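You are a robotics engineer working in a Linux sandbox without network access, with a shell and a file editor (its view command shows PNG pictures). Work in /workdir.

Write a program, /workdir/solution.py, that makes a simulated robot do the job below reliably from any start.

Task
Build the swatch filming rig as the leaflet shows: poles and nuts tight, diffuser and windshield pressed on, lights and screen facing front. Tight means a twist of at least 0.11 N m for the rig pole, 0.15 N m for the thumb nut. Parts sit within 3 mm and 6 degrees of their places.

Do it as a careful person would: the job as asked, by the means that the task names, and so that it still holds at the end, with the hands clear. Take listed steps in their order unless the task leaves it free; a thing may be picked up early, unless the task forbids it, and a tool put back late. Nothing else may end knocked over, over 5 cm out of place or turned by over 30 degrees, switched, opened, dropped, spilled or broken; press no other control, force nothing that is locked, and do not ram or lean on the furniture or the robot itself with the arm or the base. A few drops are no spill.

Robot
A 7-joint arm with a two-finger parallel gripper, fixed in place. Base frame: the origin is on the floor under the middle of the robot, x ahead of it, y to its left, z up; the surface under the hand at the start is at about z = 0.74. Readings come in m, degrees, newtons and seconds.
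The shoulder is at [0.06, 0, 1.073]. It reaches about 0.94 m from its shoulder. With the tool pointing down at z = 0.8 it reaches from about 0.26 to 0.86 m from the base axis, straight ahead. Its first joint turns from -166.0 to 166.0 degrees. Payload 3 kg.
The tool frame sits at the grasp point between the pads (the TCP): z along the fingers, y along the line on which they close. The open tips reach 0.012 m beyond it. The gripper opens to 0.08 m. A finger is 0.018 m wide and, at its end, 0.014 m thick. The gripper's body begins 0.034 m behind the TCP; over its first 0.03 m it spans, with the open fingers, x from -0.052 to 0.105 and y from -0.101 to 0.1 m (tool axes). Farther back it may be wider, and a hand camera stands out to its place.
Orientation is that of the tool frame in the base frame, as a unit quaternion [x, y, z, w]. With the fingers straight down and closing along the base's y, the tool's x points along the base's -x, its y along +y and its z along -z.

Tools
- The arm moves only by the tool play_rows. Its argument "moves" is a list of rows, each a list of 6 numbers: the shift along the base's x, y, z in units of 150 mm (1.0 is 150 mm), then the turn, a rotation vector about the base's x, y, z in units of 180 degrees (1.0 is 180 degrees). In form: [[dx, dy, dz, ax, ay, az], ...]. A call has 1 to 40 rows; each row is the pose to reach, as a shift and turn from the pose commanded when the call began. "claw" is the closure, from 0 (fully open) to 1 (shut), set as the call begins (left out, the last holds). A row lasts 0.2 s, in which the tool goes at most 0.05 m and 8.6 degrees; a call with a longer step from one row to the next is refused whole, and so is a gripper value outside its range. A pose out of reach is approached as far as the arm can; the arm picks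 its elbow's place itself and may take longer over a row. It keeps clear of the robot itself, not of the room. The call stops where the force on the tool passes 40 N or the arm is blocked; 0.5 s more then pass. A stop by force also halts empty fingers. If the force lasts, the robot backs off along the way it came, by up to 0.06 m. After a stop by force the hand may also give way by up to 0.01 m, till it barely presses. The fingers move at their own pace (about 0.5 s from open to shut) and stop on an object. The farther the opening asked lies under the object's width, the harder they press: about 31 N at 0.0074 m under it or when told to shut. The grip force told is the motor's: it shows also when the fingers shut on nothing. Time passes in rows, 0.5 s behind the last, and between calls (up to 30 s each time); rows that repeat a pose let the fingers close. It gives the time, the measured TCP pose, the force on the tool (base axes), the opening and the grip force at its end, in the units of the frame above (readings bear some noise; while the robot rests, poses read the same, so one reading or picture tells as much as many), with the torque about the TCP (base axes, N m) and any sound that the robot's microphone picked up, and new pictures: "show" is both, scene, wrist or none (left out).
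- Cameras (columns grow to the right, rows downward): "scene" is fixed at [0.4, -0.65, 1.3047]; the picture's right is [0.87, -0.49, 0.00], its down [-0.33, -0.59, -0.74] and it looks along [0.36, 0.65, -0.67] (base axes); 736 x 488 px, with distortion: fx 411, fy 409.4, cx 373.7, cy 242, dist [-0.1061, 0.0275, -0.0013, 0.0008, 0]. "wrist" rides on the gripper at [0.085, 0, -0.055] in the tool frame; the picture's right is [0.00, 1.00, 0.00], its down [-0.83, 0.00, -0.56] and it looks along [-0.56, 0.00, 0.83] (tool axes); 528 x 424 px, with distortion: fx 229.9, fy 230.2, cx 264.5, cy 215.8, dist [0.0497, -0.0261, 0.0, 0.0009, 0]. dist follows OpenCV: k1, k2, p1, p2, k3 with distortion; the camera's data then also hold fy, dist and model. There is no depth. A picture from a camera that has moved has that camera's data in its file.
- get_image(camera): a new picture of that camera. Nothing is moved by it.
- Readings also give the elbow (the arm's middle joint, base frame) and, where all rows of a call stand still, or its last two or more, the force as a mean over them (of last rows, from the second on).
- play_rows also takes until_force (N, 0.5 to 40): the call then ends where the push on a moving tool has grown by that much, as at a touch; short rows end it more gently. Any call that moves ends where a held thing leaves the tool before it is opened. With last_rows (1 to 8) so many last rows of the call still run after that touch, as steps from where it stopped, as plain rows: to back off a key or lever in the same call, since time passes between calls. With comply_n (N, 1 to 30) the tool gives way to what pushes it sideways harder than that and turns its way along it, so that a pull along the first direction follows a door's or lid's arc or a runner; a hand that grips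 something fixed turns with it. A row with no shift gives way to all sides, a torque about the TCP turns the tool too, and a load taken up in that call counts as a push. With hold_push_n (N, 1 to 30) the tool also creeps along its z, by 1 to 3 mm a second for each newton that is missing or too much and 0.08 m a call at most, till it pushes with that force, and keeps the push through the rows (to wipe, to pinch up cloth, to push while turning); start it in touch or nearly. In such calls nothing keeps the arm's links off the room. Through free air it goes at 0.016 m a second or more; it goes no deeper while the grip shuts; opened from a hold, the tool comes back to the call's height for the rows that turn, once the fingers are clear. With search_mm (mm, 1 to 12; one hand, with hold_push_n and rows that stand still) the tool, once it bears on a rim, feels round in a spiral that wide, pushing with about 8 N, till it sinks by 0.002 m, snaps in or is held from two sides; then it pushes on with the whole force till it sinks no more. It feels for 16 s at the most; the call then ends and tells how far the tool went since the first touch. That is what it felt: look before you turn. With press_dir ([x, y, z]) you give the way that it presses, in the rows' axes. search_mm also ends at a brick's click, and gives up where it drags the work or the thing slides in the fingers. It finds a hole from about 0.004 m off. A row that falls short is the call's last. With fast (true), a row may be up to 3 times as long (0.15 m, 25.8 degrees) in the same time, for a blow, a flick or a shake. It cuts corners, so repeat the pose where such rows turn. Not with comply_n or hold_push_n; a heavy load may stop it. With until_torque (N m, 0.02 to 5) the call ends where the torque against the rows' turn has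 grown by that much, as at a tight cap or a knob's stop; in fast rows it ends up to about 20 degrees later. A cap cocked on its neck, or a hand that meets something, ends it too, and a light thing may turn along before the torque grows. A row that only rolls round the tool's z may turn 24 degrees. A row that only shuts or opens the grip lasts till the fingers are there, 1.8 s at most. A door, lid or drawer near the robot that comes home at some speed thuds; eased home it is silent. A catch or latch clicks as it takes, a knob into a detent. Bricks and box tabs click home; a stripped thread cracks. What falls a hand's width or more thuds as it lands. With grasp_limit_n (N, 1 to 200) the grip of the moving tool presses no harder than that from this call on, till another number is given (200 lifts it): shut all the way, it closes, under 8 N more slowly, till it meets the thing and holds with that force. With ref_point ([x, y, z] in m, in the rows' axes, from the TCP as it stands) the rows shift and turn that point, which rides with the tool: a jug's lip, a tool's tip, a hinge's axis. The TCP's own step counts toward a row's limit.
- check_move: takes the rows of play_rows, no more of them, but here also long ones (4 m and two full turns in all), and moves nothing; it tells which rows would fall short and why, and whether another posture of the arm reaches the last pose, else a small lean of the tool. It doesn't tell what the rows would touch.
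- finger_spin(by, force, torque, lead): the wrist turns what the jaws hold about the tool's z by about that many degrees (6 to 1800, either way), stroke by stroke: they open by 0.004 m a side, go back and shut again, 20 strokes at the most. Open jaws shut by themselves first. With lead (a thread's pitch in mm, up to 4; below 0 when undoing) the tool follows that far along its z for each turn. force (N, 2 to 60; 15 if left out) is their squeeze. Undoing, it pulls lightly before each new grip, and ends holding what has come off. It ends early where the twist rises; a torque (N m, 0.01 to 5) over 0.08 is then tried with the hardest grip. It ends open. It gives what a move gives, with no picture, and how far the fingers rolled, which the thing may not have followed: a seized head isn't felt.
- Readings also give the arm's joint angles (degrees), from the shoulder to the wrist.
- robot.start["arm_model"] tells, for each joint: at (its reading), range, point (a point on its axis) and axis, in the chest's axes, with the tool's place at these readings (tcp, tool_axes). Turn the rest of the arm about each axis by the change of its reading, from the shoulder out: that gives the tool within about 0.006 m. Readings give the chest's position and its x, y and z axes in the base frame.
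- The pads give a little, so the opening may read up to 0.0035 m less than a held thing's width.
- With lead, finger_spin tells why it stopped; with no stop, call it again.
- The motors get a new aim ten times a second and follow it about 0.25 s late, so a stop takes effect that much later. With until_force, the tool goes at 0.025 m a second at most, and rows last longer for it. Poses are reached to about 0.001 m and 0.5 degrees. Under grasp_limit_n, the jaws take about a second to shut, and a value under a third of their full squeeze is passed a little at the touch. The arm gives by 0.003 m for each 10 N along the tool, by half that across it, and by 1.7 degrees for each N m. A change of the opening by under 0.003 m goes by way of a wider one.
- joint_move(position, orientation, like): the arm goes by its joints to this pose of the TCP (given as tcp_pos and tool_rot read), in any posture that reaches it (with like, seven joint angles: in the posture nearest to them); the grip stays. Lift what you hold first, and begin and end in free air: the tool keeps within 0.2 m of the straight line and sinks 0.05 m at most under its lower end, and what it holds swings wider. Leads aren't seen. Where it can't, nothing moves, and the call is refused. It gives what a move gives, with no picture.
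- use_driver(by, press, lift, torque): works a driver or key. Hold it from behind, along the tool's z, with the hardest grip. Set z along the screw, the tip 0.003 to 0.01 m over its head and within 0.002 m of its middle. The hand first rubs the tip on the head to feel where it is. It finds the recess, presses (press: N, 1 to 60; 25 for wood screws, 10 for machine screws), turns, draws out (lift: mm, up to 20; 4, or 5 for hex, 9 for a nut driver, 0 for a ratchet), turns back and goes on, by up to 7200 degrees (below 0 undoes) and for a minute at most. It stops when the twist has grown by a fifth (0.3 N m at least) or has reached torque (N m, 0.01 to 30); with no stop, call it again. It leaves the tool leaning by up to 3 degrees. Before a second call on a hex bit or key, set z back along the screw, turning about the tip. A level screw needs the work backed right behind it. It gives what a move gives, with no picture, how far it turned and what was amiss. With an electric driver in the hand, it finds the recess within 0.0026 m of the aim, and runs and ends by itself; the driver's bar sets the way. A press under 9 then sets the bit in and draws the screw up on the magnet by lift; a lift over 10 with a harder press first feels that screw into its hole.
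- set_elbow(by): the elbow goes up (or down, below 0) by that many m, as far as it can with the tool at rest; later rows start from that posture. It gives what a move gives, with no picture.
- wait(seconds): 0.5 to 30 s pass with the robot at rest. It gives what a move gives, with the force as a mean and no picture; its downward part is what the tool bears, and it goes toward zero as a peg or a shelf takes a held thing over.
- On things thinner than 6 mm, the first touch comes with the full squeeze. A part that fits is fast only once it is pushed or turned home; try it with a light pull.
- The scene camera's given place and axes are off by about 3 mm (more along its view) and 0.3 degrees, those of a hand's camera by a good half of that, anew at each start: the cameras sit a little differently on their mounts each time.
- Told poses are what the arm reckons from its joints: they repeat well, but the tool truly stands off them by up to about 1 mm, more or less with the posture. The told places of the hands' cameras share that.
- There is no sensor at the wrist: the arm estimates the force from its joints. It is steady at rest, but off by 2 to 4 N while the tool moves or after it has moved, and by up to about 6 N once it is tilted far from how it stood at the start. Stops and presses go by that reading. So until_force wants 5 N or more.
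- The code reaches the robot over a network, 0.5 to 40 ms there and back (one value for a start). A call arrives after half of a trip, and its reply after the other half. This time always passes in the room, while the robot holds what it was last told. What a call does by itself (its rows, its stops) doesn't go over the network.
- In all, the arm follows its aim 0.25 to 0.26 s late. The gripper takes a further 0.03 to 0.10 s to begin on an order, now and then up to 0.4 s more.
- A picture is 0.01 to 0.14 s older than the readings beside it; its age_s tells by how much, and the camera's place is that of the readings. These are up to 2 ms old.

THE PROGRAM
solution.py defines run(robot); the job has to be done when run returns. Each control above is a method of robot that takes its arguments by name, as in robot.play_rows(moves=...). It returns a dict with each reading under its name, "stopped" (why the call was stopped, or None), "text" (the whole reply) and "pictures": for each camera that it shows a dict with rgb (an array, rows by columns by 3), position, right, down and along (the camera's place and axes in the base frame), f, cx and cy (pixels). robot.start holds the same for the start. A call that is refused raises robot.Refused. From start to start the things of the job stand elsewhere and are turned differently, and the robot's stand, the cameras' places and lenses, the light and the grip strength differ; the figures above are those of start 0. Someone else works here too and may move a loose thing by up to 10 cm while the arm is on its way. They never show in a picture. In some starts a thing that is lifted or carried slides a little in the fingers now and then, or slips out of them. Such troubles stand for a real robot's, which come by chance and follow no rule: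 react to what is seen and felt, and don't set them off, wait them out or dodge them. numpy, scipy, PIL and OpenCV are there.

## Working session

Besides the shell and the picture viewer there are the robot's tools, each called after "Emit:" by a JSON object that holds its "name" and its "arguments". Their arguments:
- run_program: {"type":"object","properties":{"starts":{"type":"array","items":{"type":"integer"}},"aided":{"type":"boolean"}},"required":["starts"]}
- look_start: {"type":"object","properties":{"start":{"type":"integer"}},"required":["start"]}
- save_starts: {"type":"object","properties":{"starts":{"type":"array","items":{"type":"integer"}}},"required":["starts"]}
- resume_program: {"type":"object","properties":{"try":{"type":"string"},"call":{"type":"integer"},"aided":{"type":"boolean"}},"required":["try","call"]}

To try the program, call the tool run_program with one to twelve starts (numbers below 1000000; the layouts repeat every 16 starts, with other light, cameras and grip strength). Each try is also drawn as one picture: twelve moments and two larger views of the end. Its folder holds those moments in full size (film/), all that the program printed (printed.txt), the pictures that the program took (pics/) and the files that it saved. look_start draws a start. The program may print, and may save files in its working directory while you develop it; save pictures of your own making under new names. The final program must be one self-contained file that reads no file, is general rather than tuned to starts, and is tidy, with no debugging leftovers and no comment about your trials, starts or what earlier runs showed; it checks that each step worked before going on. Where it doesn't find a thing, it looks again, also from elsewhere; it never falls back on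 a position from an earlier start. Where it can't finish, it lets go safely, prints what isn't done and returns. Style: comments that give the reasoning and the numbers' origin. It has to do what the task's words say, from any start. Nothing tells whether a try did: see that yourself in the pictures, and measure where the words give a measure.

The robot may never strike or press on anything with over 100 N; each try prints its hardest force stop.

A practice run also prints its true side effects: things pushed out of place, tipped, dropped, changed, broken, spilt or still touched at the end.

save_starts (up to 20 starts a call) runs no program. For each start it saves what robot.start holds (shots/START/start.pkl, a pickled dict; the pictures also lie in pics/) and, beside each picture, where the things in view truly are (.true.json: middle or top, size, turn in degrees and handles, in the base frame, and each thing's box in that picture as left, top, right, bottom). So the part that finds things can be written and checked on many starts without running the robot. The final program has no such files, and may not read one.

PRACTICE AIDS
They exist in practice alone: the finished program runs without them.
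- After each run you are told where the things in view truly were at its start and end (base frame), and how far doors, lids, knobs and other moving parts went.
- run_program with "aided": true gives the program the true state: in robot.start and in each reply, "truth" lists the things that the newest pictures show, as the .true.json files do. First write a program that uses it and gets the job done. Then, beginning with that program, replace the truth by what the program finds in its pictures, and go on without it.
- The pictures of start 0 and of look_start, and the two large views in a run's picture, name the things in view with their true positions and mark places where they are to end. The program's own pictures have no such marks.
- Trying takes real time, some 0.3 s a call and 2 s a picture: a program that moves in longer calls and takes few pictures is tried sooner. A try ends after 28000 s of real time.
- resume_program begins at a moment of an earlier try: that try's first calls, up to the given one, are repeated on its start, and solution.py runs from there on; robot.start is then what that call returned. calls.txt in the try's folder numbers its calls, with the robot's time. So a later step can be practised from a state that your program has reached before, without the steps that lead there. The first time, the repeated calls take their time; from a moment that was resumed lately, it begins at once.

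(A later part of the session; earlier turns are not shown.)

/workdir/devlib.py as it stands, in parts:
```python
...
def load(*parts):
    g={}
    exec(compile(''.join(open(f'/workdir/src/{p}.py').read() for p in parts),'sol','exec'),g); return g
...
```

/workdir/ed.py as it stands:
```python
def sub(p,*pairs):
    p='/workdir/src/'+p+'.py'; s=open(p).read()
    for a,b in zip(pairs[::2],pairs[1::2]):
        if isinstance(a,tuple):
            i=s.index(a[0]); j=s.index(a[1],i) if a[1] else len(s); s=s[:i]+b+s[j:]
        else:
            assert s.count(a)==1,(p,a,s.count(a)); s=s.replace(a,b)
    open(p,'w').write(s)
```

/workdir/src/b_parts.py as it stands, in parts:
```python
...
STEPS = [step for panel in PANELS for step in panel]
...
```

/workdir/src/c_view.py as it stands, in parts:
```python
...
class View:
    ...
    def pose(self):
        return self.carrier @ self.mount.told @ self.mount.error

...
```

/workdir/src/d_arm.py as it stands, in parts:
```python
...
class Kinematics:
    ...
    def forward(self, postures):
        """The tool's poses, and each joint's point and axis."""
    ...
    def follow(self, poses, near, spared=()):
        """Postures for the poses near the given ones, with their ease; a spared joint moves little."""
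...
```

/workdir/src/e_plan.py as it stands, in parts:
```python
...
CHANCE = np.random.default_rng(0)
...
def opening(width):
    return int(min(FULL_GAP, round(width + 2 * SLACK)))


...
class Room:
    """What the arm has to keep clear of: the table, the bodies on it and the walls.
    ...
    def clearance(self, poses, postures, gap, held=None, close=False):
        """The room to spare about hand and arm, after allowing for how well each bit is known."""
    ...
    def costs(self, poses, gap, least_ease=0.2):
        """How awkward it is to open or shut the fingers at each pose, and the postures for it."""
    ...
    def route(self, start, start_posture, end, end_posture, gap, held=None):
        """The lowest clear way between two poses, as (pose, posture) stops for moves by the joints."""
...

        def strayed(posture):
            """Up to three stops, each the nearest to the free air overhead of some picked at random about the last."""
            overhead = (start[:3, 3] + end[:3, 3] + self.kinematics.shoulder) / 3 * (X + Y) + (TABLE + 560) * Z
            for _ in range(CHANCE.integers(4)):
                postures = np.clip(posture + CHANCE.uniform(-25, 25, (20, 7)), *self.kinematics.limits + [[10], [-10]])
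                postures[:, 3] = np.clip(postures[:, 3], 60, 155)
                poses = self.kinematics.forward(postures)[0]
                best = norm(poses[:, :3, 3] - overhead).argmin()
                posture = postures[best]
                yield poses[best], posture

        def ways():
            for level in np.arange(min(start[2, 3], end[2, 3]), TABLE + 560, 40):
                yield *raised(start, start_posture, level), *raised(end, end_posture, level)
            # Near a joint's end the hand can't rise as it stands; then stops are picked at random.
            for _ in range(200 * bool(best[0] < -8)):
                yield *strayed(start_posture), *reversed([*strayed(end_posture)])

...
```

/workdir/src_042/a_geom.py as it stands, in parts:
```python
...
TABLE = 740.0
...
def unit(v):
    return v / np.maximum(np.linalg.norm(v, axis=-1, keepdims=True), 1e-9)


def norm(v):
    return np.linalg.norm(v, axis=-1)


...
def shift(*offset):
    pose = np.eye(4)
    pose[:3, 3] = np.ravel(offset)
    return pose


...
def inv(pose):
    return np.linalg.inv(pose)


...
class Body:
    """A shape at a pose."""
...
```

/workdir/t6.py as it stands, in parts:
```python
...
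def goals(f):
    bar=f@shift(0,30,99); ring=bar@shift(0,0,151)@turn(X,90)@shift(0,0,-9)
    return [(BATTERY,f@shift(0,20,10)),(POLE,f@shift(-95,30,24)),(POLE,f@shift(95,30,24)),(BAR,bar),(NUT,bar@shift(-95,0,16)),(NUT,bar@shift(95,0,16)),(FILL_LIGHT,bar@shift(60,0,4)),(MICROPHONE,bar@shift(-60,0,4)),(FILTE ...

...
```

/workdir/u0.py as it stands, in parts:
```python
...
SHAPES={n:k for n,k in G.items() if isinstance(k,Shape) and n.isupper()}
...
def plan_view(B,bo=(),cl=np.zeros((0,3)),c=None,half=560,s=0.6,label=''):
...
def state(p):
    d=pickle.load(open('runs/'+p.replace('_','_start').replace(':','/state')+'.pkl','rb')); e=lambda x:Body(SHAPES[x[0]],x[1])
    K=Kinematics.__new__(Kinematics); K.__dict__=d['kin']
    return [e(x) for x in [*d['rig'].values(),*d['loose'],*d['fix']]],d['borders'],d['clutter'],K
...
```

```bash
cd /workdir && cat src/d_arm.py src/dev1.py; cat lg.sh sm.sh
```

```text
# ----------------------------------------------------------------------------- the arm

DOWN = np.diag([-1.0, 1.0, -1.0, 1.0])      # fingers down, the camera looking along +x
FULL_GAP = 80.0
# The links' lengths, read off arm_model, and the elbow's angle when the wrist is farthest out.
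UPPER_ARM, FOREARM, ELBOW_ASIDE, WRIST_ASIDE, WRIST_BACK = 316.0, 384.0, 82.5, 88.0, 207.0
STRETCHED = 26.8
MAST = -225 + 180j      # x + iy from the shoulder to the mast on the robot's stand, as the scene camera shows it


@functools.cache
def hand_shape(gap):
    """The hand in the tool frame: four blocks for the fingers, then the body, camera and flange."""
    fingers = [Box(width, (side * (gap / 2 + inner), side * (gap / 2 + outer)), z)
               for width, inner, outer, z in ((18, 0, 15, (-6, 12)), (21, 6, 25, (-34, -6))) for side in (-1, 1)]
    return Shape(*fingers, Box(34, 204, (-50, -34)), Box(54, 208, (-100, -50)), Box((-52, 0), 44, (-100, -44)),
                 Box((68, 112), 44, (-90, -44)), Box((0, 85), 30, (-105, -70)), Box((-88, 45), 90, (-165, -100)),
                 step=100)


@functools.cache
def hand_in_view(gap):
    return Shape(*hand_shape(gap).solids[:6], step=100)


class Kinematics:
    """The arm's geometry, worked out for many postures (rows of seven joint angles) at once."""

    def __init__(self, start):
        model, chest = start["arm_model"], 1000 * np.array(start["chest position"])
        self.zero, self.limits = np.array(model["at"]), np.array(model["range"]).T
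        self.points, self.axes = chest + 1000 * np.array(model["point"]), unit(np.array(model["axis"]))
        self.tool = told_pose(start)
        self.shoulder = self.points[0]

    def forward(self, postures):
        """The tool's poses, and each joint's point and axis."""
        link, points, axes = np.tile(np.eye(4), (len(postures), 1, 1)), [], []
        for point, axis, change in zip(self.points, self.axes, np.radians(postures - self.zero).T):
            points.append(link[:, :3, :3] @ point + link[:, :3, 3])
            axes.append(link[:, :3, :3] @ axis)
            twist = np.zeros((4, 4))
            twist[:3, :3], twist[:3, 3] = np.cross(np.eye(3), axis), np.cross(point, axis)
            change = change[:, None, None]
            link = link @ (np.eye(4) + np.sin(change) * twist + (1 - np.cos(change)) * (twist @ twist))
        return link @ self.tool, np.stack(points, 1), np.stack(axes, 1)

    def linearised(self, postures, poses):
        """The Jacobians and what is missing to the poses; 300 mm count as much as a radian."""
        tool, points, axes = self.forward(postures)
        jacobian = np.concatenate([np.cross(axes, tool[:, None, :3, 3] - points) / 300, axes], 2)
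        spin = np.cross(tool[:, :3, :3], poses[:, :3, :3], axis=1).sum(2) / 2
        return jacobian.transpose(0, 2, 1), np.hstack([(poses - tool)[:, :3, 3] / 300, spin])

    def follow(self, poses, near, spared=()):
        """Postures for the poses near the given ones, with their ease; a spared joint moves little."""
        poses = np.reshape(poses, (-1, 4, 4))
        postures = np.zeros((len(poses), 7)) + near
        tool = self.forward(postures)[0]
        postures[:, 6] += bearing((tool.transpose(0, 2, 1) @ poses)[:, :2, 0])
        give = np.where(np.isin(np.arange(7), spared), 0.05, 1)[:, None]
        busy = np.arange(len(poses))
        for _ in range(25):
            jacobian, error = self.linearised(postures[busy], poses[busy])
            back = give * jacobian.transpose(0, 2, 1)
            step = np.degrees(back @ np.linalg.solve(jacobian @ back + 2e-3 * np.eye(6), error[..., None]))[..., 0]
            postures[busy] += step / np.maximum(np.abs(step).max(1, keepdims=True) / 20, 1)
            postures[:, :6] = np.clip(postures[:, :6], *self.limits[:, :6])
            postures[:, 3] = np.maximum(postures[:, 3], STRETCHED)
            busy = busy[norm(error) > 2e-4]
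            if not len(busy):
                break
        middle = self.limits[:, 6].mean()
        postures[:, 6] = middle + wrap(postures[:, 6] - middle)
        reached = np.abs(self.forward(postures)[0] - poses).max(1) @ [40, 40, 40, 1] < 0.8
        return postures, np.where(reached, self.ease(postures), -1)

    def every_posture(self, poses):
        """All postures for each pose, by steps of the last joint; NaN where there is none."""
        x, y, ahead, tcp = (poses[:, None, :3, k] for k in range(4))
        roll = np.radians(np.repeat(spread(*self.limits[:, 6], 7), 2))[:, None]
        side = np.cos(roll) * y + np.sin(roll) * x
        out = np.cross(ahead, side)
        span = tcp - WRIST_BACK * ahead - WRIST_ASIDE * out - self.shoulder
        upper, lower = np.hypot([UPPER_ARM, FOREARM], ELBOW_ASIDE)
        with np.errstate(invalid="ignore"):
            elbow = np.radians(STRETCHED) + np.arccos((dot(span, span) - upper ** 2 - lower ** 2) / (2 * upper * lower))
            along = FOREARM + UPPER_ARM * np.cos(elbow) + ELBOW_ASIDE * np.sin(elbow)
            pitch = np.arctan2(dot(span, out), dot(span, ahead)) + np.resize([-1, 1], len(roll)) * np.arccos(
                along / np.hypot(dot(span, out), dot(span, ahead)))
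        forearm = np.cos(pitch)[..., None] * ahead + np.sin(pitch)[..., None] * out
        under = unit(along[..., None] * forearm - span)
        hinge = np.cross(forearm, under)
        up = np.cos(elbow)[..., None] * forearm - np.sin(elbow)[..., None] * under
        lean = np.cross(Z, up)
        lean = unit(lean) * np.sign(dot(lean, hinge))[..., None]

        def about(axis, a, b):
            return np.arctan2(dot(axis, np.cross(a, b)), dot(a, b))

        return np.degrees(np.stack(np.broadcast_arrays(
            about(Z, Y, lean), about(lean, Z, up), about(up, lean, hinge), elbow, about(forearm, hinge, side),
            pitch, roll[:, 0]), -1))

    @staticmethod
    def off_mast(postures):
        """The room between the elbow and the mast; their radii and the robot's own margin take up 105 mm."""
        heading, lean, twist = np.moveaxis(np.radians(postures[..., :3]), -1, 0)
        mast = MAST * np.exp(-1j * heading) - UPPER_ARM * np.sin(lean)
        elbow = ELBOW_ASIDE * (np.cos(twist) * np.cos(lean) + 1j * np.sin(twist))
        return np.minimum(np.abs(mast), np.abs(mast - elbow)) - 105

    def ease(self, postures):
        """1 or more well inside the arm's range, 0 at a joint's end, at full stretch or at the mast."""
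        room = np.minimum(postures - self.limits[0], self.limits[1] - postures) / [20, 15, 20, 10, 15, 15, 15]
        least = np.min([room.min(-1), (postures[..., 3] - STRETCHED) / 30, self.off_mast(postures) / 50], 0)
        return np.nan_to_num(least, nan=-1)

    def inverse(self, poses):
        """Postures and their ease: elbow straight up where that will do, else swung aside."""
        poses = np.reshape(poses, (-1, 4, 4))
        toward = bearing(poses[:, :3, 3] - WRIST_BACK * poses[:, :3, 2] - self.shoulder)
        postures, ease = self.follow(poses, np.outer(toward, np.eye(7)[0]) + [0, 25, 0, 85, 0, 60, 0], spared=2)
        hard = np.flatnonzero(ease < 0.6)
        others = self.every_posture(poses[hard])
        aside = np.abs(np.sin(np.radians(others[..., 1])) * np.sin(np.radians(others[..., 2])))
        easy = np.minimum(self.ease(others), 0.9) * np.nan_to_num(1 - 0.7 * aside ** 2 - np.abs(others[..., 4]) / 1000)
        for k, options, rated in zip(hard, others, easy):
            if rated.max() > max(ease[k], 0):
                postures[k], ease[k] = options[rated.argmax()], rated.max()
        return postures, ease

    def balls(self, postures):
        """Centres and radii of balls that hold the forearm and the wrist."""
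        _, points, axes = self.forward(postures)
        wrist, forearm, side, tool = points[:, 5], axes[:, 4], axes[:, 5], axes[:, 6]
        head = points[:, 6] + dot(wrist - points[:, 6], tool)[:, None] * tool
        centres = [head - 30 * tool, head + 20 * tool, wrist, wrist + 75 * side, wrist + 80 * side - 70 * forearm,
                   wrist + 60 * side - 140 * forearm, *[wrist - back * forearm for back in (200, 260, 320, 384)]]
        return np.stack(centres, 1), np.array([55, 52, 58, 58, 45, 45, 62, 62, 65, 70])


def told_pose(reply):
    pose = shift(1000 * np.array(reply["tcp_pos"]))
    pose[:3, :3] = Rotation.from_quat(reply["tool_rot"]).as_matrix()
    return pose


def line(start, end, step=45.0, turn_step=8.0):
    """Poses along a straight move, within what one row may do (50 mm, 8.6 degrees)."""
    offset, rotation = difference(start, end)
    count = int(np.ceil(max(norm(offset) / step, norm(rotation) / turn_step, 1)))
    return [nudged(start, offset * k / count, rotation * k / count) for k in range(1, count + 1)]


class Arm:
    """The robot's controls in this program's units. aim is the pose last commanded."""

    def __init__(self, robot):
        self.robot, self.snapped = robot, False
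        self.take(robot.start)
        self.aim = self.pose

    def take(self, reply):
        self.reply = reply
        self.snapped |= "snap" in reply["text"]
        self.pose = told_pose(reply)
        self.gap = 1000 * reply["finger_gap"]
        self.joints = np.array(reply["joint angles"])

    def arrived(self, pose):
        offset, rotation = difference(self.pose, pose)
        there = not self.reply["stopped"] and norm(offset) < 4 and norm(rotation) < 2.5
        self.aim = pose if there else self.pose
        return there

    def play(self, poses, gap=None, **options):
        """Goes through the poses; tells whether the arm got to the end of them."""
        if gap is not None:
            options["claw"] = float(np.clip(1 - gap / FULL_GAP, 0, 1))
        for first in range(0, len(poses), 40):
            part = poses[first:first + 40]
            rows = [(np.concatenate(difference(self.aim, pose)) / np.repeat([150, 180], 3)).tolist() for pose in part]
            self.take(self.robot.play_rows(moves=rows, **options))
            if not self.arrived(part[-1]):
                return False
        return True

    def swing(self, pose, posture):
        """Goes to a pose by the joints, ending in the given posture."""
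        self.take(self.robot.joint_move(position=(pose[:3, 3] / 1000).tolist(), like=posture.tolist(),
                                        orientation=Rotation.from_matrix(pose[:3, :3]).as_quat().tolist()))
        return self.arrived(pose)

    def spin(self, degrees, torque, force):
        """Screws on what is between the fingers (M6, so 1 mm a turn); returns why it stopped, if it did."""
        self.take(self.robot.finger_spin(by=degrees, force=force, torque=torque, lead=1.0))
        self.aim = self.pose
        return self.reply["stopped"]

    def move(self, pose, step=45.0, **options):
        return self.play(line(self.aim, pose, step), **options)

    def move_by(self, offset, step=45.0, **options):
        return self.move(shift(offset) @ self.aim, step, **options)

    def stay(self, rows=1, **options):
        return self.play([self.aim] * rows, **options)

import pickle,time,traceback,os
np.set_printoptions(precision=2,suppress=True,linewidth=200)
KINDS={k.name:k for k in list(globals().values()) if isinstance(k,Kind)}
SHAPES={n:k for n,k in list(globals().items()) if isinstance(k,Shape) and n.isupper()}
NAME={id(k):n for n,k in SHAPES.items()}
def brief(r):
    skip=('joint angles','elbow','chest','joints allow','tool_rot','moment','grip_force','tcp_pos','t:')
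    return ' | '.join(l[:110] for l in r['text'].split('\n') if not l.startswith(skip)).replace('wrist_force','F').replace('finger_gap','gap').replace('the force on the tool changed by as much as was asked; the commanded pose now lies on the','FORCE')
class Spy:
    def __init__(s,robot): s.r=robot; s.start=robot.start; s.Refused=robot.Refused; s.n=0; s.q=0; s.truth=robot.start.get('truth') or []; s.pic=None
    def __getattr__(s,n):
        def call(**k):
            s.n+=1
            if s.n>1500: raise KeyboardInterrupt
            try: r=getattr(s.r,n)(**k)
            except s.Refused as e: print('   !',s.n,n,'REFUSED',np.round(s.q),np.round(k.get('like',0)),e); raise
            s.q=r.get('joint angles',s.q)
            if n=='get_image': s.truth=r.get('truth') or []; s.pic=r['pictures'][k['camera']]
            elif r['stopped'] and 'as was asked' not in r['text'] and n!='finger_spin' or 'heard' in r['text'] or 'reach' in r['text']: print('   !',s.n,n,brief(r))
            return r
        return call
_fit=fit
QUIET=[0]
def fit(bodies,views,*a,**k):
    m=_fit(bodies,views,*a,**k)
    if not QUIET[0]: print('   fit',NAME.get(id(bodies[0].shape)),len(bodies),len(views),m)
    return m
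def quiet(f):
    def g(*a,**k):
        QUIET[0]+=1
        try: return f(*a,**k)
        finally: QUIET[0]-=1
    return g
slide_in_hand=quiet(slide_in_hand); settle=quiet(settle); Builder.lean_on_rig=quiet(Builder.lean_on_rig)
_find=Search.find
def find(s,kind,others,props):
    QUIET[0]+=1; r,f=_find(s,kind,others,props); QUIET[0]-=1; print('  FIND',kind.name,len(s.views),'%.2f'%r,f and (f[0].middle.round(),round(bearing(f[0].pose[:3,0])),f[0].pose[2,:3].round(2),len(f))); return r,f
Search.find=find
class Dev(Builder):
    last={}
    def look(s):
        v=super().look(); c=dict(s.robot.pic); c.update(n=s.robot.n,joints=s.arm.joints,tool=s.arm.pose,gap=s.arm.gap,truth=s.robot.truth,mount=s.mount.told@s.mount.error,told=s.mount.told,held=s.held and (NAME[id(s.held.shape)],s.held.pose),bodies=[(NAME[id(b.shape)],b.pose) for b in s.bodies()],by=traceback.extract_stack()[-2].name)
        c['rgb']=cv2.imencode('.png',np.ascontiguousarray(c['rgb']))[1]; pickle.dump(c,open('shots.pkl','ab'))
        if s.held:
            b=Body(s.held.shape,s.arm.pose@s.held.pose); t=s.near(b)
            if t: print('   look',s.robot.n,'held true-est',(1000*np.array(t['centre'])-b.middle)@s.arm.pose[:3,:3],'tilt',t['tilt'],'est %.0f'%angle(b.pose[:3,2],Z),'gap %.1f'%s.arm.gap)
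        for t in s.robot.truth:
            L=s.last.setdefault(t['name'],[]); p=1000*np.array(t['centre'])
            if not(s.held and s.held.shape.name==t['name']) and min([norm(p-q) for q in L]+[norm(p-b.middle) for n,b in s.rig.items() if n!='foot']+[99])>8:
                if len(L)>=1+(t['name'] in('rig pole','thumb nut')): print('  TRUE MOVE',s.robot.n,t['name'],L[-1],p,t['tilt'],'tcp',s.arm.pose[:3,3].round())
                L.append(p)
        return v
    def near(s,b):
        T=[t for t in s.robot.truth if t['name']==b.shape.name]
        return min(T,key=lambda t:norm(1000*np.array(t['centre'])-b.middle)) if T else None
    def note(s,tag,goal):
        if tag=='slid': return
        if tag=='on': return print('   on rig',s.robot.n,goal[0],np.array(goal[1]),goal[2])
        if tag=='peg':
            t=s.near(goal)
            if t:
                print('   peg',s.robot.n,'true',t['yaw']%90,'est %.0f'%(bearing(goal.pose[:3,0])%90))
            return
        if s.held: s.kind=s.held.shape; print('  ',tag,s.robot.n,*difference(goal,s.arm.pose@s.held.pose),brief(s.arm.reply))
        if tag=='down' and s.robot.truth: s.look()
        if tag!='spin':
            b=Body(s.kind,goal); t=s.near(b); f=s.near(s.foot); R=s.foot.pose[:3,:3]
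            if t: print('  ',tag,'true-goal',(1000*np.array(t['centre'])-b.middle)@R,t['yaw'],t['tilt'],f and ('foot',(1000*np.array(f['centre'])-s.foot.middle)@R,f['yaw'],f['tilt']))
    def confirm(s,part,view):
        sh=np.mgrid[-4:5:2,-4:5:2,:1].reshape(3,-1).T
        print('   confirm',s.robot.n,*['%s%s=%.0f'%('*'*(b is part),NAME[id(b.shape)][:5].lower(),100*rate(b,[view],s.bodies(),sh).max()) for b in [s.foot,*s.loose] if s.in_plain_view(b,view,400)])
        super().confirm(part,view)
    def approach(s,part,plan):
        T=part.pose@plan.tool; print(' pick',part.shape.name,s.robot.n,'cost %.1f tilt %.0f gap %.0f'%(plan.cost,angle(T[:3,2],-Z),plan.gap),plan.tool[:3,3].round(),plan.posture.round(),plan.way,plan.target is not None and plan.target[:3,3].round())
        super().approach(part,plan)
    def advance(s,steps):
        s.save(); print('STEP',steps[0].name,s.robot.n,s.arm.reply['t'],time.ctime()[11:19],flush=True)
        if steps[0].name==STOP: raise KeyboardInterrupt
        super().advance(steps)
    troubles=0
    def recover(s):
        s.save(); print('RECOVER',s.robot.n); s.troubles+=1
        if s.troubles>PATIENCE: raise KeyboardInterrupt
        super().recover()
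    def save(s):
        def e(b): return b and (NAME[id(b.shape)],b.pose)
        pickle.dump(dict(n=s.robot.n,told=s.mount.told,error=s.mount.error,rig={n:e(b) for n,b in s.rig.items()},seats=s.seats,loose=list(map(e,s.loose)),fix=list(map(e,s.fixtures)),held=e(s.held),width=s.width,borders=s.borders,clutter=s.clutter,aim=s.arm.aim,hanging=s.hanging,joints=s.arm.joints,kin=s.kinematics.__dict__),open('state%d.pkl'%s.robot.n,'wb'))
    def restore(s,p):
        def e(x): return x and Body(SHAPES[x[0]],x[1])
        d=pickle.load(open(p,'rb')); s.robot.n=d['n']; s.mount.told,s.mount.error=d['told'],d['error']; s.arm.aim=d['aim']; s.kinematics.__dict__=d['kin']
        s.rig={n:e(x) for n,x in d['rig'].items()}; s.seats=d['seats']; s.loose=list(map(e,d['loose'])); s.fixtures=list(map(e,d['fix'])); s.borders,s.clutter,s.held,s.width=d['borders'],d['clutter'],e(d['held']),d['width']; s.surveyed=True; s.hanging=d.get('hanging',False)
def run(robot):
    robot=Spy(robot)
    if RESUME: robot.start={**pickle.load(open('/workdir/shots/0/start.pkl','rb')),**{k:v for k,v in robot.start.items() if k!='pictures'}}
    b=Dev(robot)
    try:
        b.restore(RESUME) if RESUME else b.survey()
        b.save(); print('mount',b.mount.error[:3,3],rotvec(b.mount.error),len(b.clutter),robot.n,time.ctime()[11:19])
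        HOOK(b)
        b.build()
        b.save(); print('DONE',robot.n,time.ctime()[11:19])
    except BaseException: print(traceback.format_exc())
    print(' '*2500)
PATIENCE=4; RESUME=None; STOP=None; CHEAT=False; HOOK=lambda b:None
# usage: lg.sh run_start from to [grep]
sed -n "/${2:-.}/,/${3:-ZZZ}/p" runs/$(echo $1 | sed 's/_/_start/')/printed.txt | grep -v '^  File\|^    [a-z~^ ]\|^ *$' | grep -E "${4:-.}" | sed 's/  */ /g; s/ sd .*//; s/t: [0-9.]* | p: [^|]*| //; s/F: [^|]*| mean force/mF/; s/stopped in row/row/; s/FORCE ro/FORCE/; s/array//; s/\(gap [0-9]*\..\)[0-9]*/\1/' | cut -c1-${5:-170}
r=$1; shift; for s in "$@"; do echo -n "== $s: "; sh lg.sh ${r}_$s . ZZZ "Trying|RECOVER|DONE|Error|Trouble|REFUSED|Interr|thud|passed|blocked" 100 | sed 's/joint_move REFUSED.*/REF/; s/play_rows.*stops so far/stop/; s/ as it was thought to stand//' | tr '\n' ';' | sed 's/Trying again: the //g; s/.;RECOVER//g' | cut -c1-900; echo; done
```

```bash
cd /workdir && sh lg.sh 044_142 "STEP shutter remote 6" "RECOVER 681" "." 200 | tail -22; ls runs/044_start142/state*; cat > y1.py <<'E'
from u0 import *
B,bo,cl,K=state('044_142:681'); d=pickle.load(open('runs/044_start142/state681.pkl','rb')); r=Room(K,B,bo,cl)
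H=Body(SHAPES[d['held'][0]],d['held'][1]); print(d['joints'],d['aim'][:3,3],d['width'])
st=[s for s in STEPS if s.kind is H.shape][0]
goal=B[0].pose@st.seat; goals=goal@H.shape.alike
c,q=r.costs(shift(Z)@goals@inv(H.pose),opening(d['width']),0.1); print(c,q.round())
k=c.argmin(); goal=goals[k]; posture=q[k]
stretch=np.array([shift((st.entry+12+by)*Z)@goal@inv(H.pose) for by in range(35,-1,-5)])
print(K.follow(stretch,posture)[1])
first=stretch[np.minimum(K.follow(stretch,posture)[1],.25).argmax()]
p=K.follow(first,posture)[0][0]
print(r.clearance(first[None],p[None],74,H),r.clearance(d['aim'][None],d['joints'][None],74,H))
for i in range(3):
  t=time.time(); s=r.route(d['aim'],d['joints'],first,p,74,H); print(s and [x[1].round() for x in s],time.time()-t)
E
python3 y1.py
```

```text
STEP shutter remote 667 1589.1 06:30:55
 pick phone 667 cost 7.3 tilt 22 gap 80 [ 0. -1. 128.] [-41. 56. 1. 67. 21. 42. -54.] None False
 confirm 670 *phone=49
 fit PHONE 1 1 [-1.15 2.58 -0.12 0. 0. -0.45]
 confirm 673 *phone=55 remot=51
 fit PHONE 1 2 [ 0.57 -0.03 0. -0. -0. -0.63]
 confirm 675 *phone=65 remot=49
 fit PHONE 1 3 [ 0.05 -0.02 0.03 -0. -0. -0.01]
 confirm 677 *phone=64 remot=50
 fit PHONE 1 4 [ 0.05 0.04 0.09 -0. 0. 0.08]
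Trying again: there is no clear way for the arm.
RECOVER 681
runs/044_start142/state112.pkl
runs/044_start142/state144.pkl
runs/044_start142/state173.pkl
runs/044_start142/state204.pkl
runs/044_start142/state242.pkl
runs/044_start142/state282.pkl
runs/044_start142/state320.pkl
runs/044_start142/state353.pkl
runs/044_start142/state386.pkl
runs/044_start142/state415.pkl
runs/044_start142/state440.pkl
runs/044_start142/state471.pkl
runs/044_start142/state49.pkl
runs/044_start142/state558.pkl
runs/044_start142/state581.pkl
runs/044_start142/state618.pkl
runs/044_start142/state667.pkl
runs/044_start142/state681.pkl
runs/044_start142/state707.pkl
runs/044_start142/state751.pkl
runs/044_start142/state79.pkl
runs/044_start142/state795.pkl
[-41.   51.6   1.2  69.1  19.2  43.1 -51.6] [ 700.54 -506.54  908.61] 74
[6.47] [[-21.   1.   6. 165.  42. -10. -25.]]
[0.69 0.68 0.68 0.68 0.68 0.68 0.69 0.7 ]
[11.75] [12.78]
None 5.4472692012786865
None 5.458019733428955
None 5.486959934234619
```

```bash
cd /workdir && cat >> y1.py <<'E'
print(first.round(2),p.round(),B[0].middle,K.limits)
def raised(pose, posture, level):
    inward = unit((K.shoulder - pose[:3, 3]) * (X + Y))
    poses = np.array([shift((level - pose[2, 3]) * Z + by * inward) @ pose for by in (0, 30, 60, 100, -50)])
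    postures, ease = K.follow(poses, posture)
    return [(p, q) for p, q, e in zip(poses, postures, ease) if e > 0.15 and level > pose[2, 3] + 10][:1]
for level in range(900,1300,40):
    stops=[(d['aim'],d['joints']),*raised(d['aim'],d['joints'],level),*raised(first,p,level),(first,p)]
    o=[]
    for (_,a),(_,b) in zip(stops,stops[1:]):
        path=np.linspace(a,b,40); P=K.forward(path)[0]; s=r.clearance(P,path,74,H); o.append((s.min().round(),s.argmin(),P[s.argmin(),:3,3].round()))
    print(level,*o)
cv2.imwrite('pics/a.png',plan_view(B,bo,cl))
E
sed -i 's/range(3)/range(0)/' y1.py; python3 y1.py | sed 's/np.float64//g; s/np.int64//g; s/array//g'
```

```text
[-41.   51.6   1.2  69.1  19.2  43.1 -51.6] [ 700.54 -506.54  908.61] 74
[6.47] [[-21.   1.   6. 165.  42. -10. -25.]]
[0.69 0.68 0.68 0.68 0.68 0.68 0.69 0.7 ]
[11.75] [12.78]
[[  -0.78    0.54    0.32  420.13]
 [   0.5     0.84   -0.21 -178.23]
 [  -0.38   -0.     -0.92  938.81]
 [   0.      0.      0.      1.  ]] [-51. -18.  34. 167.  33.   7. -16.] [ 455.15 -200.47  756.84] [[-164.  -99. -164.    6. -164.  -33. -209.]
 [ 164.   99.  164.  174.  164.  179.  119.]]
900 ((-31.0), (31), ([ 530., -207.,  969.]))
940 ((14.0), (0), ([ 701., -506.,  910.])) ((-31.0), (33), ([ 505., -196.,  965.]))
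980 ((14.0), (0), ([ 701., -506.,  910.])) ((-17.0), (26), ([ 580., -240., 1045.])) ((12.0), (39), ([ 420., -178.,  939.]))
1020 ((14.0), (0), ([ 701., -506.,  910.])) ((-8.0), (34), ([ 487., -188., 1056.])) ((11.0), (20), ([ 423., -181.,  978.]))
1060 ((14.0), (0), ([ 701., -506.,  910.])) ((-6.0), (38), ([ 477., -202., 1068.])) ((-11.0), (23), ([ 446., -189.,  985.]))
1100 ((14.0), (0), ([ 701., -506.,  910.])) ((-6.0), (38), ([ 476., -203., 1108.])) ((-10.0), (26), ([ 446., -189.,  988.]))
1140 ((14.0), (0), ([ 701., -506.,  910.])) ((-6.0), (38), ([ 476., -203., 1149.])) ((-10.0), (29), ([ 445., -188.,  984.]))
1180 ((14.0), (0), ([ 701., -506.,  910.])) ((1.0), (39), ([ 465., -200., 1180.])) ((-11.0), (30), ([ 448., -189.,  987.]))
1220 ((14.0), (0), ([ 701., -506.,  910.])) ((25.0), (0), ([ 677., -488., 1220.])) ((-12.0), (31), ([ 450., -189.,  987.]))
1260 ((14.0), (0), ([ 701., -506.,  910.])) ((25.0), (0), ([ 653., -469., 1260.])) ((-13.0), (32), ([ 452., -189.,  986.]))
```

View /workdir/pics/a.png

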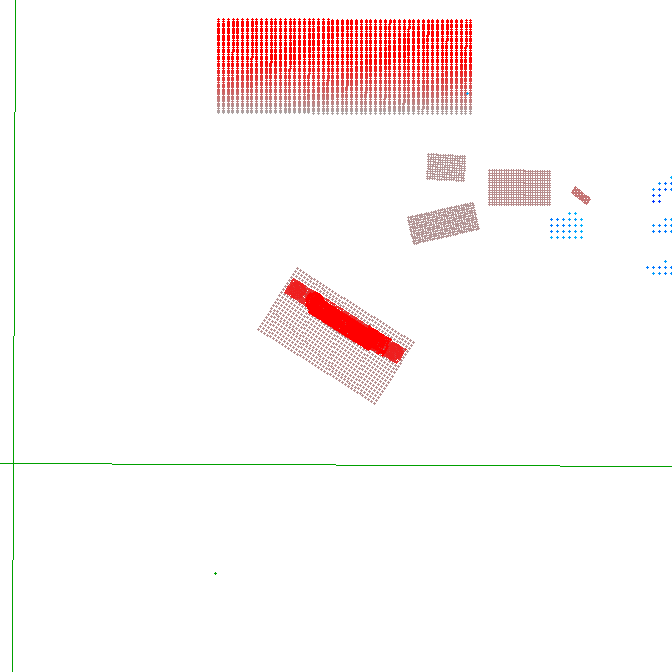

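```bash
cd /workdir && cat > e1.py <<'E'
from ed import sub
sub('e_plan',('        def strayed(posture):','        def ways():'),'''        def strayed(posture):
            """Up to four stops towards the free air overhead, each the best of some picked at random about the last."""
            overhead = (start[:3, 3] + end[:3, 3] + self.kinematics.shoulder) / 3 * (X + Y) + (TABLE + 560) * Z
            for _ in range(CHANCE.integers(5)):
                postures = np.clip(posture + CHANCE.uniform(-25, 25, (20, 7)), *self.kinematics.limits + [[10], [-10]])
                postures[:, 3] = np.clip(postures[:, 3], 60, max(posture[3], 155))
                poses, legs = self.kinematics.forward(postures)[0], np.concatenate(np.linspace(posture, postures, 4)[1:])
                spare = self.clearance(self.kinematics.forward(legs)[0], legs, gap, held).reshape(3, -1).min(0)
                best = (norm(poses[:, :3, 3] - overhead) - 10 * spare).argmin()
                posture = postures[best]
                yield poses[best], posture

''','range(200 * bool','range(100 * bool')
E
PYTHONPATH=. python3 e1.py; sed -i 's/range(0)/range(6)/' y1.py; python3 y1.py | sed 's/np.float64//g; s/np.int64//g; s/array//g; s/  */ /g' | sed -n 5,10p; cat v2.py p2.sh
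```

```text
[([-75., -30., 22., 127., 13., 51., -48.]), ([-78., -26., 33., 126., 32., 39., -70.]), ([-64., -37., 49., 143., 25., 31., -50.]), ([-40., -33., 53., 164., 46., 26., -26.]), ([-51., -18., 34., 167., 33., 7., -16.])] 1.6260101795196533
[([-50., 27., 21., 60., 3., 28., -65.]), ([-50., 18., 40., 78., -7., 38., -42.]), ([-52., 5., 26., 101., -27., 20., -52.]), ([-36., -32., 34., 156., 73., -1., 28.]), ([-24., -34., 32., 164., 68., -0., 12.]), ([-35., -26., 50., 164., 48., 9., 4.]), ([-51., -18., 34., 167., 33., 7., -16.])] 21.11832094192505
[([-46., 36., 18., 70., 32., 33., -58.]), ([-43., 12., 9., 82., 29., 49., -34.]), ([-77., -54., 25., 155., 26., 26., -19.]), ([-54., -38., 37., 145., 28., 16., -16.]), ([-40., -28., 56., 164., 16., 23., -19.]), ([-51., -18., 34., 167., 33., 7., -16.])] 2.9065744876861572
[([-41., 34., 4., 73., 21., 62., -62.]), ([-67., -40., 59., 155., 48., -7., 15.]), ([-69., -28., 43., 146., 39., 16., -2.]), ([-48., -30., 45., 142., 57., 20., -25.]), ([-49., -36., 48., 164., 52., 28., -17.]), ([-51., -18., 34., 167., 33., 7., -16.])] 1.270625352859497
[([-46., 33., 24., 80., 0., 66., -57.]), ([-65., 12., 39., 68., 18., 74., -81.]), ([-64., 10., 32., 81., 18., 83., -66.]), ([-73., -56., 25., 139., -2., 42., 15.]), ([-80., -42., 36., 143., 7., 55., 15.]), ([-57., -32., 30., 164., 32., 42., 3.]), ([-35., -31., 44., 164., 51., 22., 0.]), ([-51., -18., 34., 167., 33., 7., -16.])] 7.942628383636475
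[([-25., 27., -4., 75., 4., 20., -67.]), ([-47., 8., 5., 90., 14., 2., -90.]), ([-43., -16., 2., 111., 29., 17., -72.]), ([-28., -27., 45., 164., 45., 14., -37.]), ([-51., -18., 34., 167., 33., 7., -16.])] 2.1095471382141113
# offline: the Builder's own planning from a saved state; args layout:first_step
from u0 import *
exec(open('src/g_build.py').read(),G)
for a in sys.argv[1:]:
    i,first=map(int,a.split(':')); t=time.time()
    B,bo,cl,K=built(i,first); b=G['Builder'].__new__(G['Builder']); foot=B[0]
    b.kinematics,b.borders,b.clutter,b.squeeze,b.laid_aside,b.whim=K,bo,cl,0,[],0*Z
    b.rig={'foot':foot}; done=[x for x in B if hasattr(x,'done')]
    for s in STEPS[:first]: b.rig[s.name]=min([x for x in done if x.shape is s.kind],key=lambda x:norm(x.pose-foot.pose@s.seat).sum())
    kinds=[s.kind for s in STEPS]; b.loose=[x for x in B if x.shape in kinds and x not in done]; b.fixtures=[x for x in B[1:] if x.shape not in kinds]
    out=f'{i}:'
    for _ in range(40):
        left=[s for s in STEPS if s.name not in b.rig]
        if not left: break
        b.take_stock=lambda *a:None
        try: p,s,part=b.plan_next([s for s in left if PANEL_OF[s.name]==PANEL_OF[left[0].name]])
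        except Trouble as e: out+=f' !!{e}'; break
        out+=' %s %.1f'%(NAME[id(part.shape)][:4].lower(),p.cost)+('r%.0fw%.0f'%(norm(rotvec(p.grasp@inv(p.tool))),p.width) if p.grasp is not None and not np.allclose(p.grasp,p.tool) else '')+'q'*(b.squeeze//2)+'/%.0f'%angle((part.pose@p.tool)[:3,2],-Z)
        if p.way is not None: part.pose=shift(p.way-5*unit(p.way))@part.pose; out+='S'
        elif p.target is not None: part.pose=p.target; out+='>'
        else: part.pose=foot.pose@s.seat; b.loose.remove(part); b.rig[s.name]=part
    print(out,'%.0fs'%(time.time()-t),flush=True)
export OMP_NUM_THREADS=1 OPENBLAS_NUM_THREADS=1; python3 $1 $2 > o1.txt 2>&1 & python3 $1 $3 > o2.txt 2>&1; wait; cat o1.txt o2.txt
```

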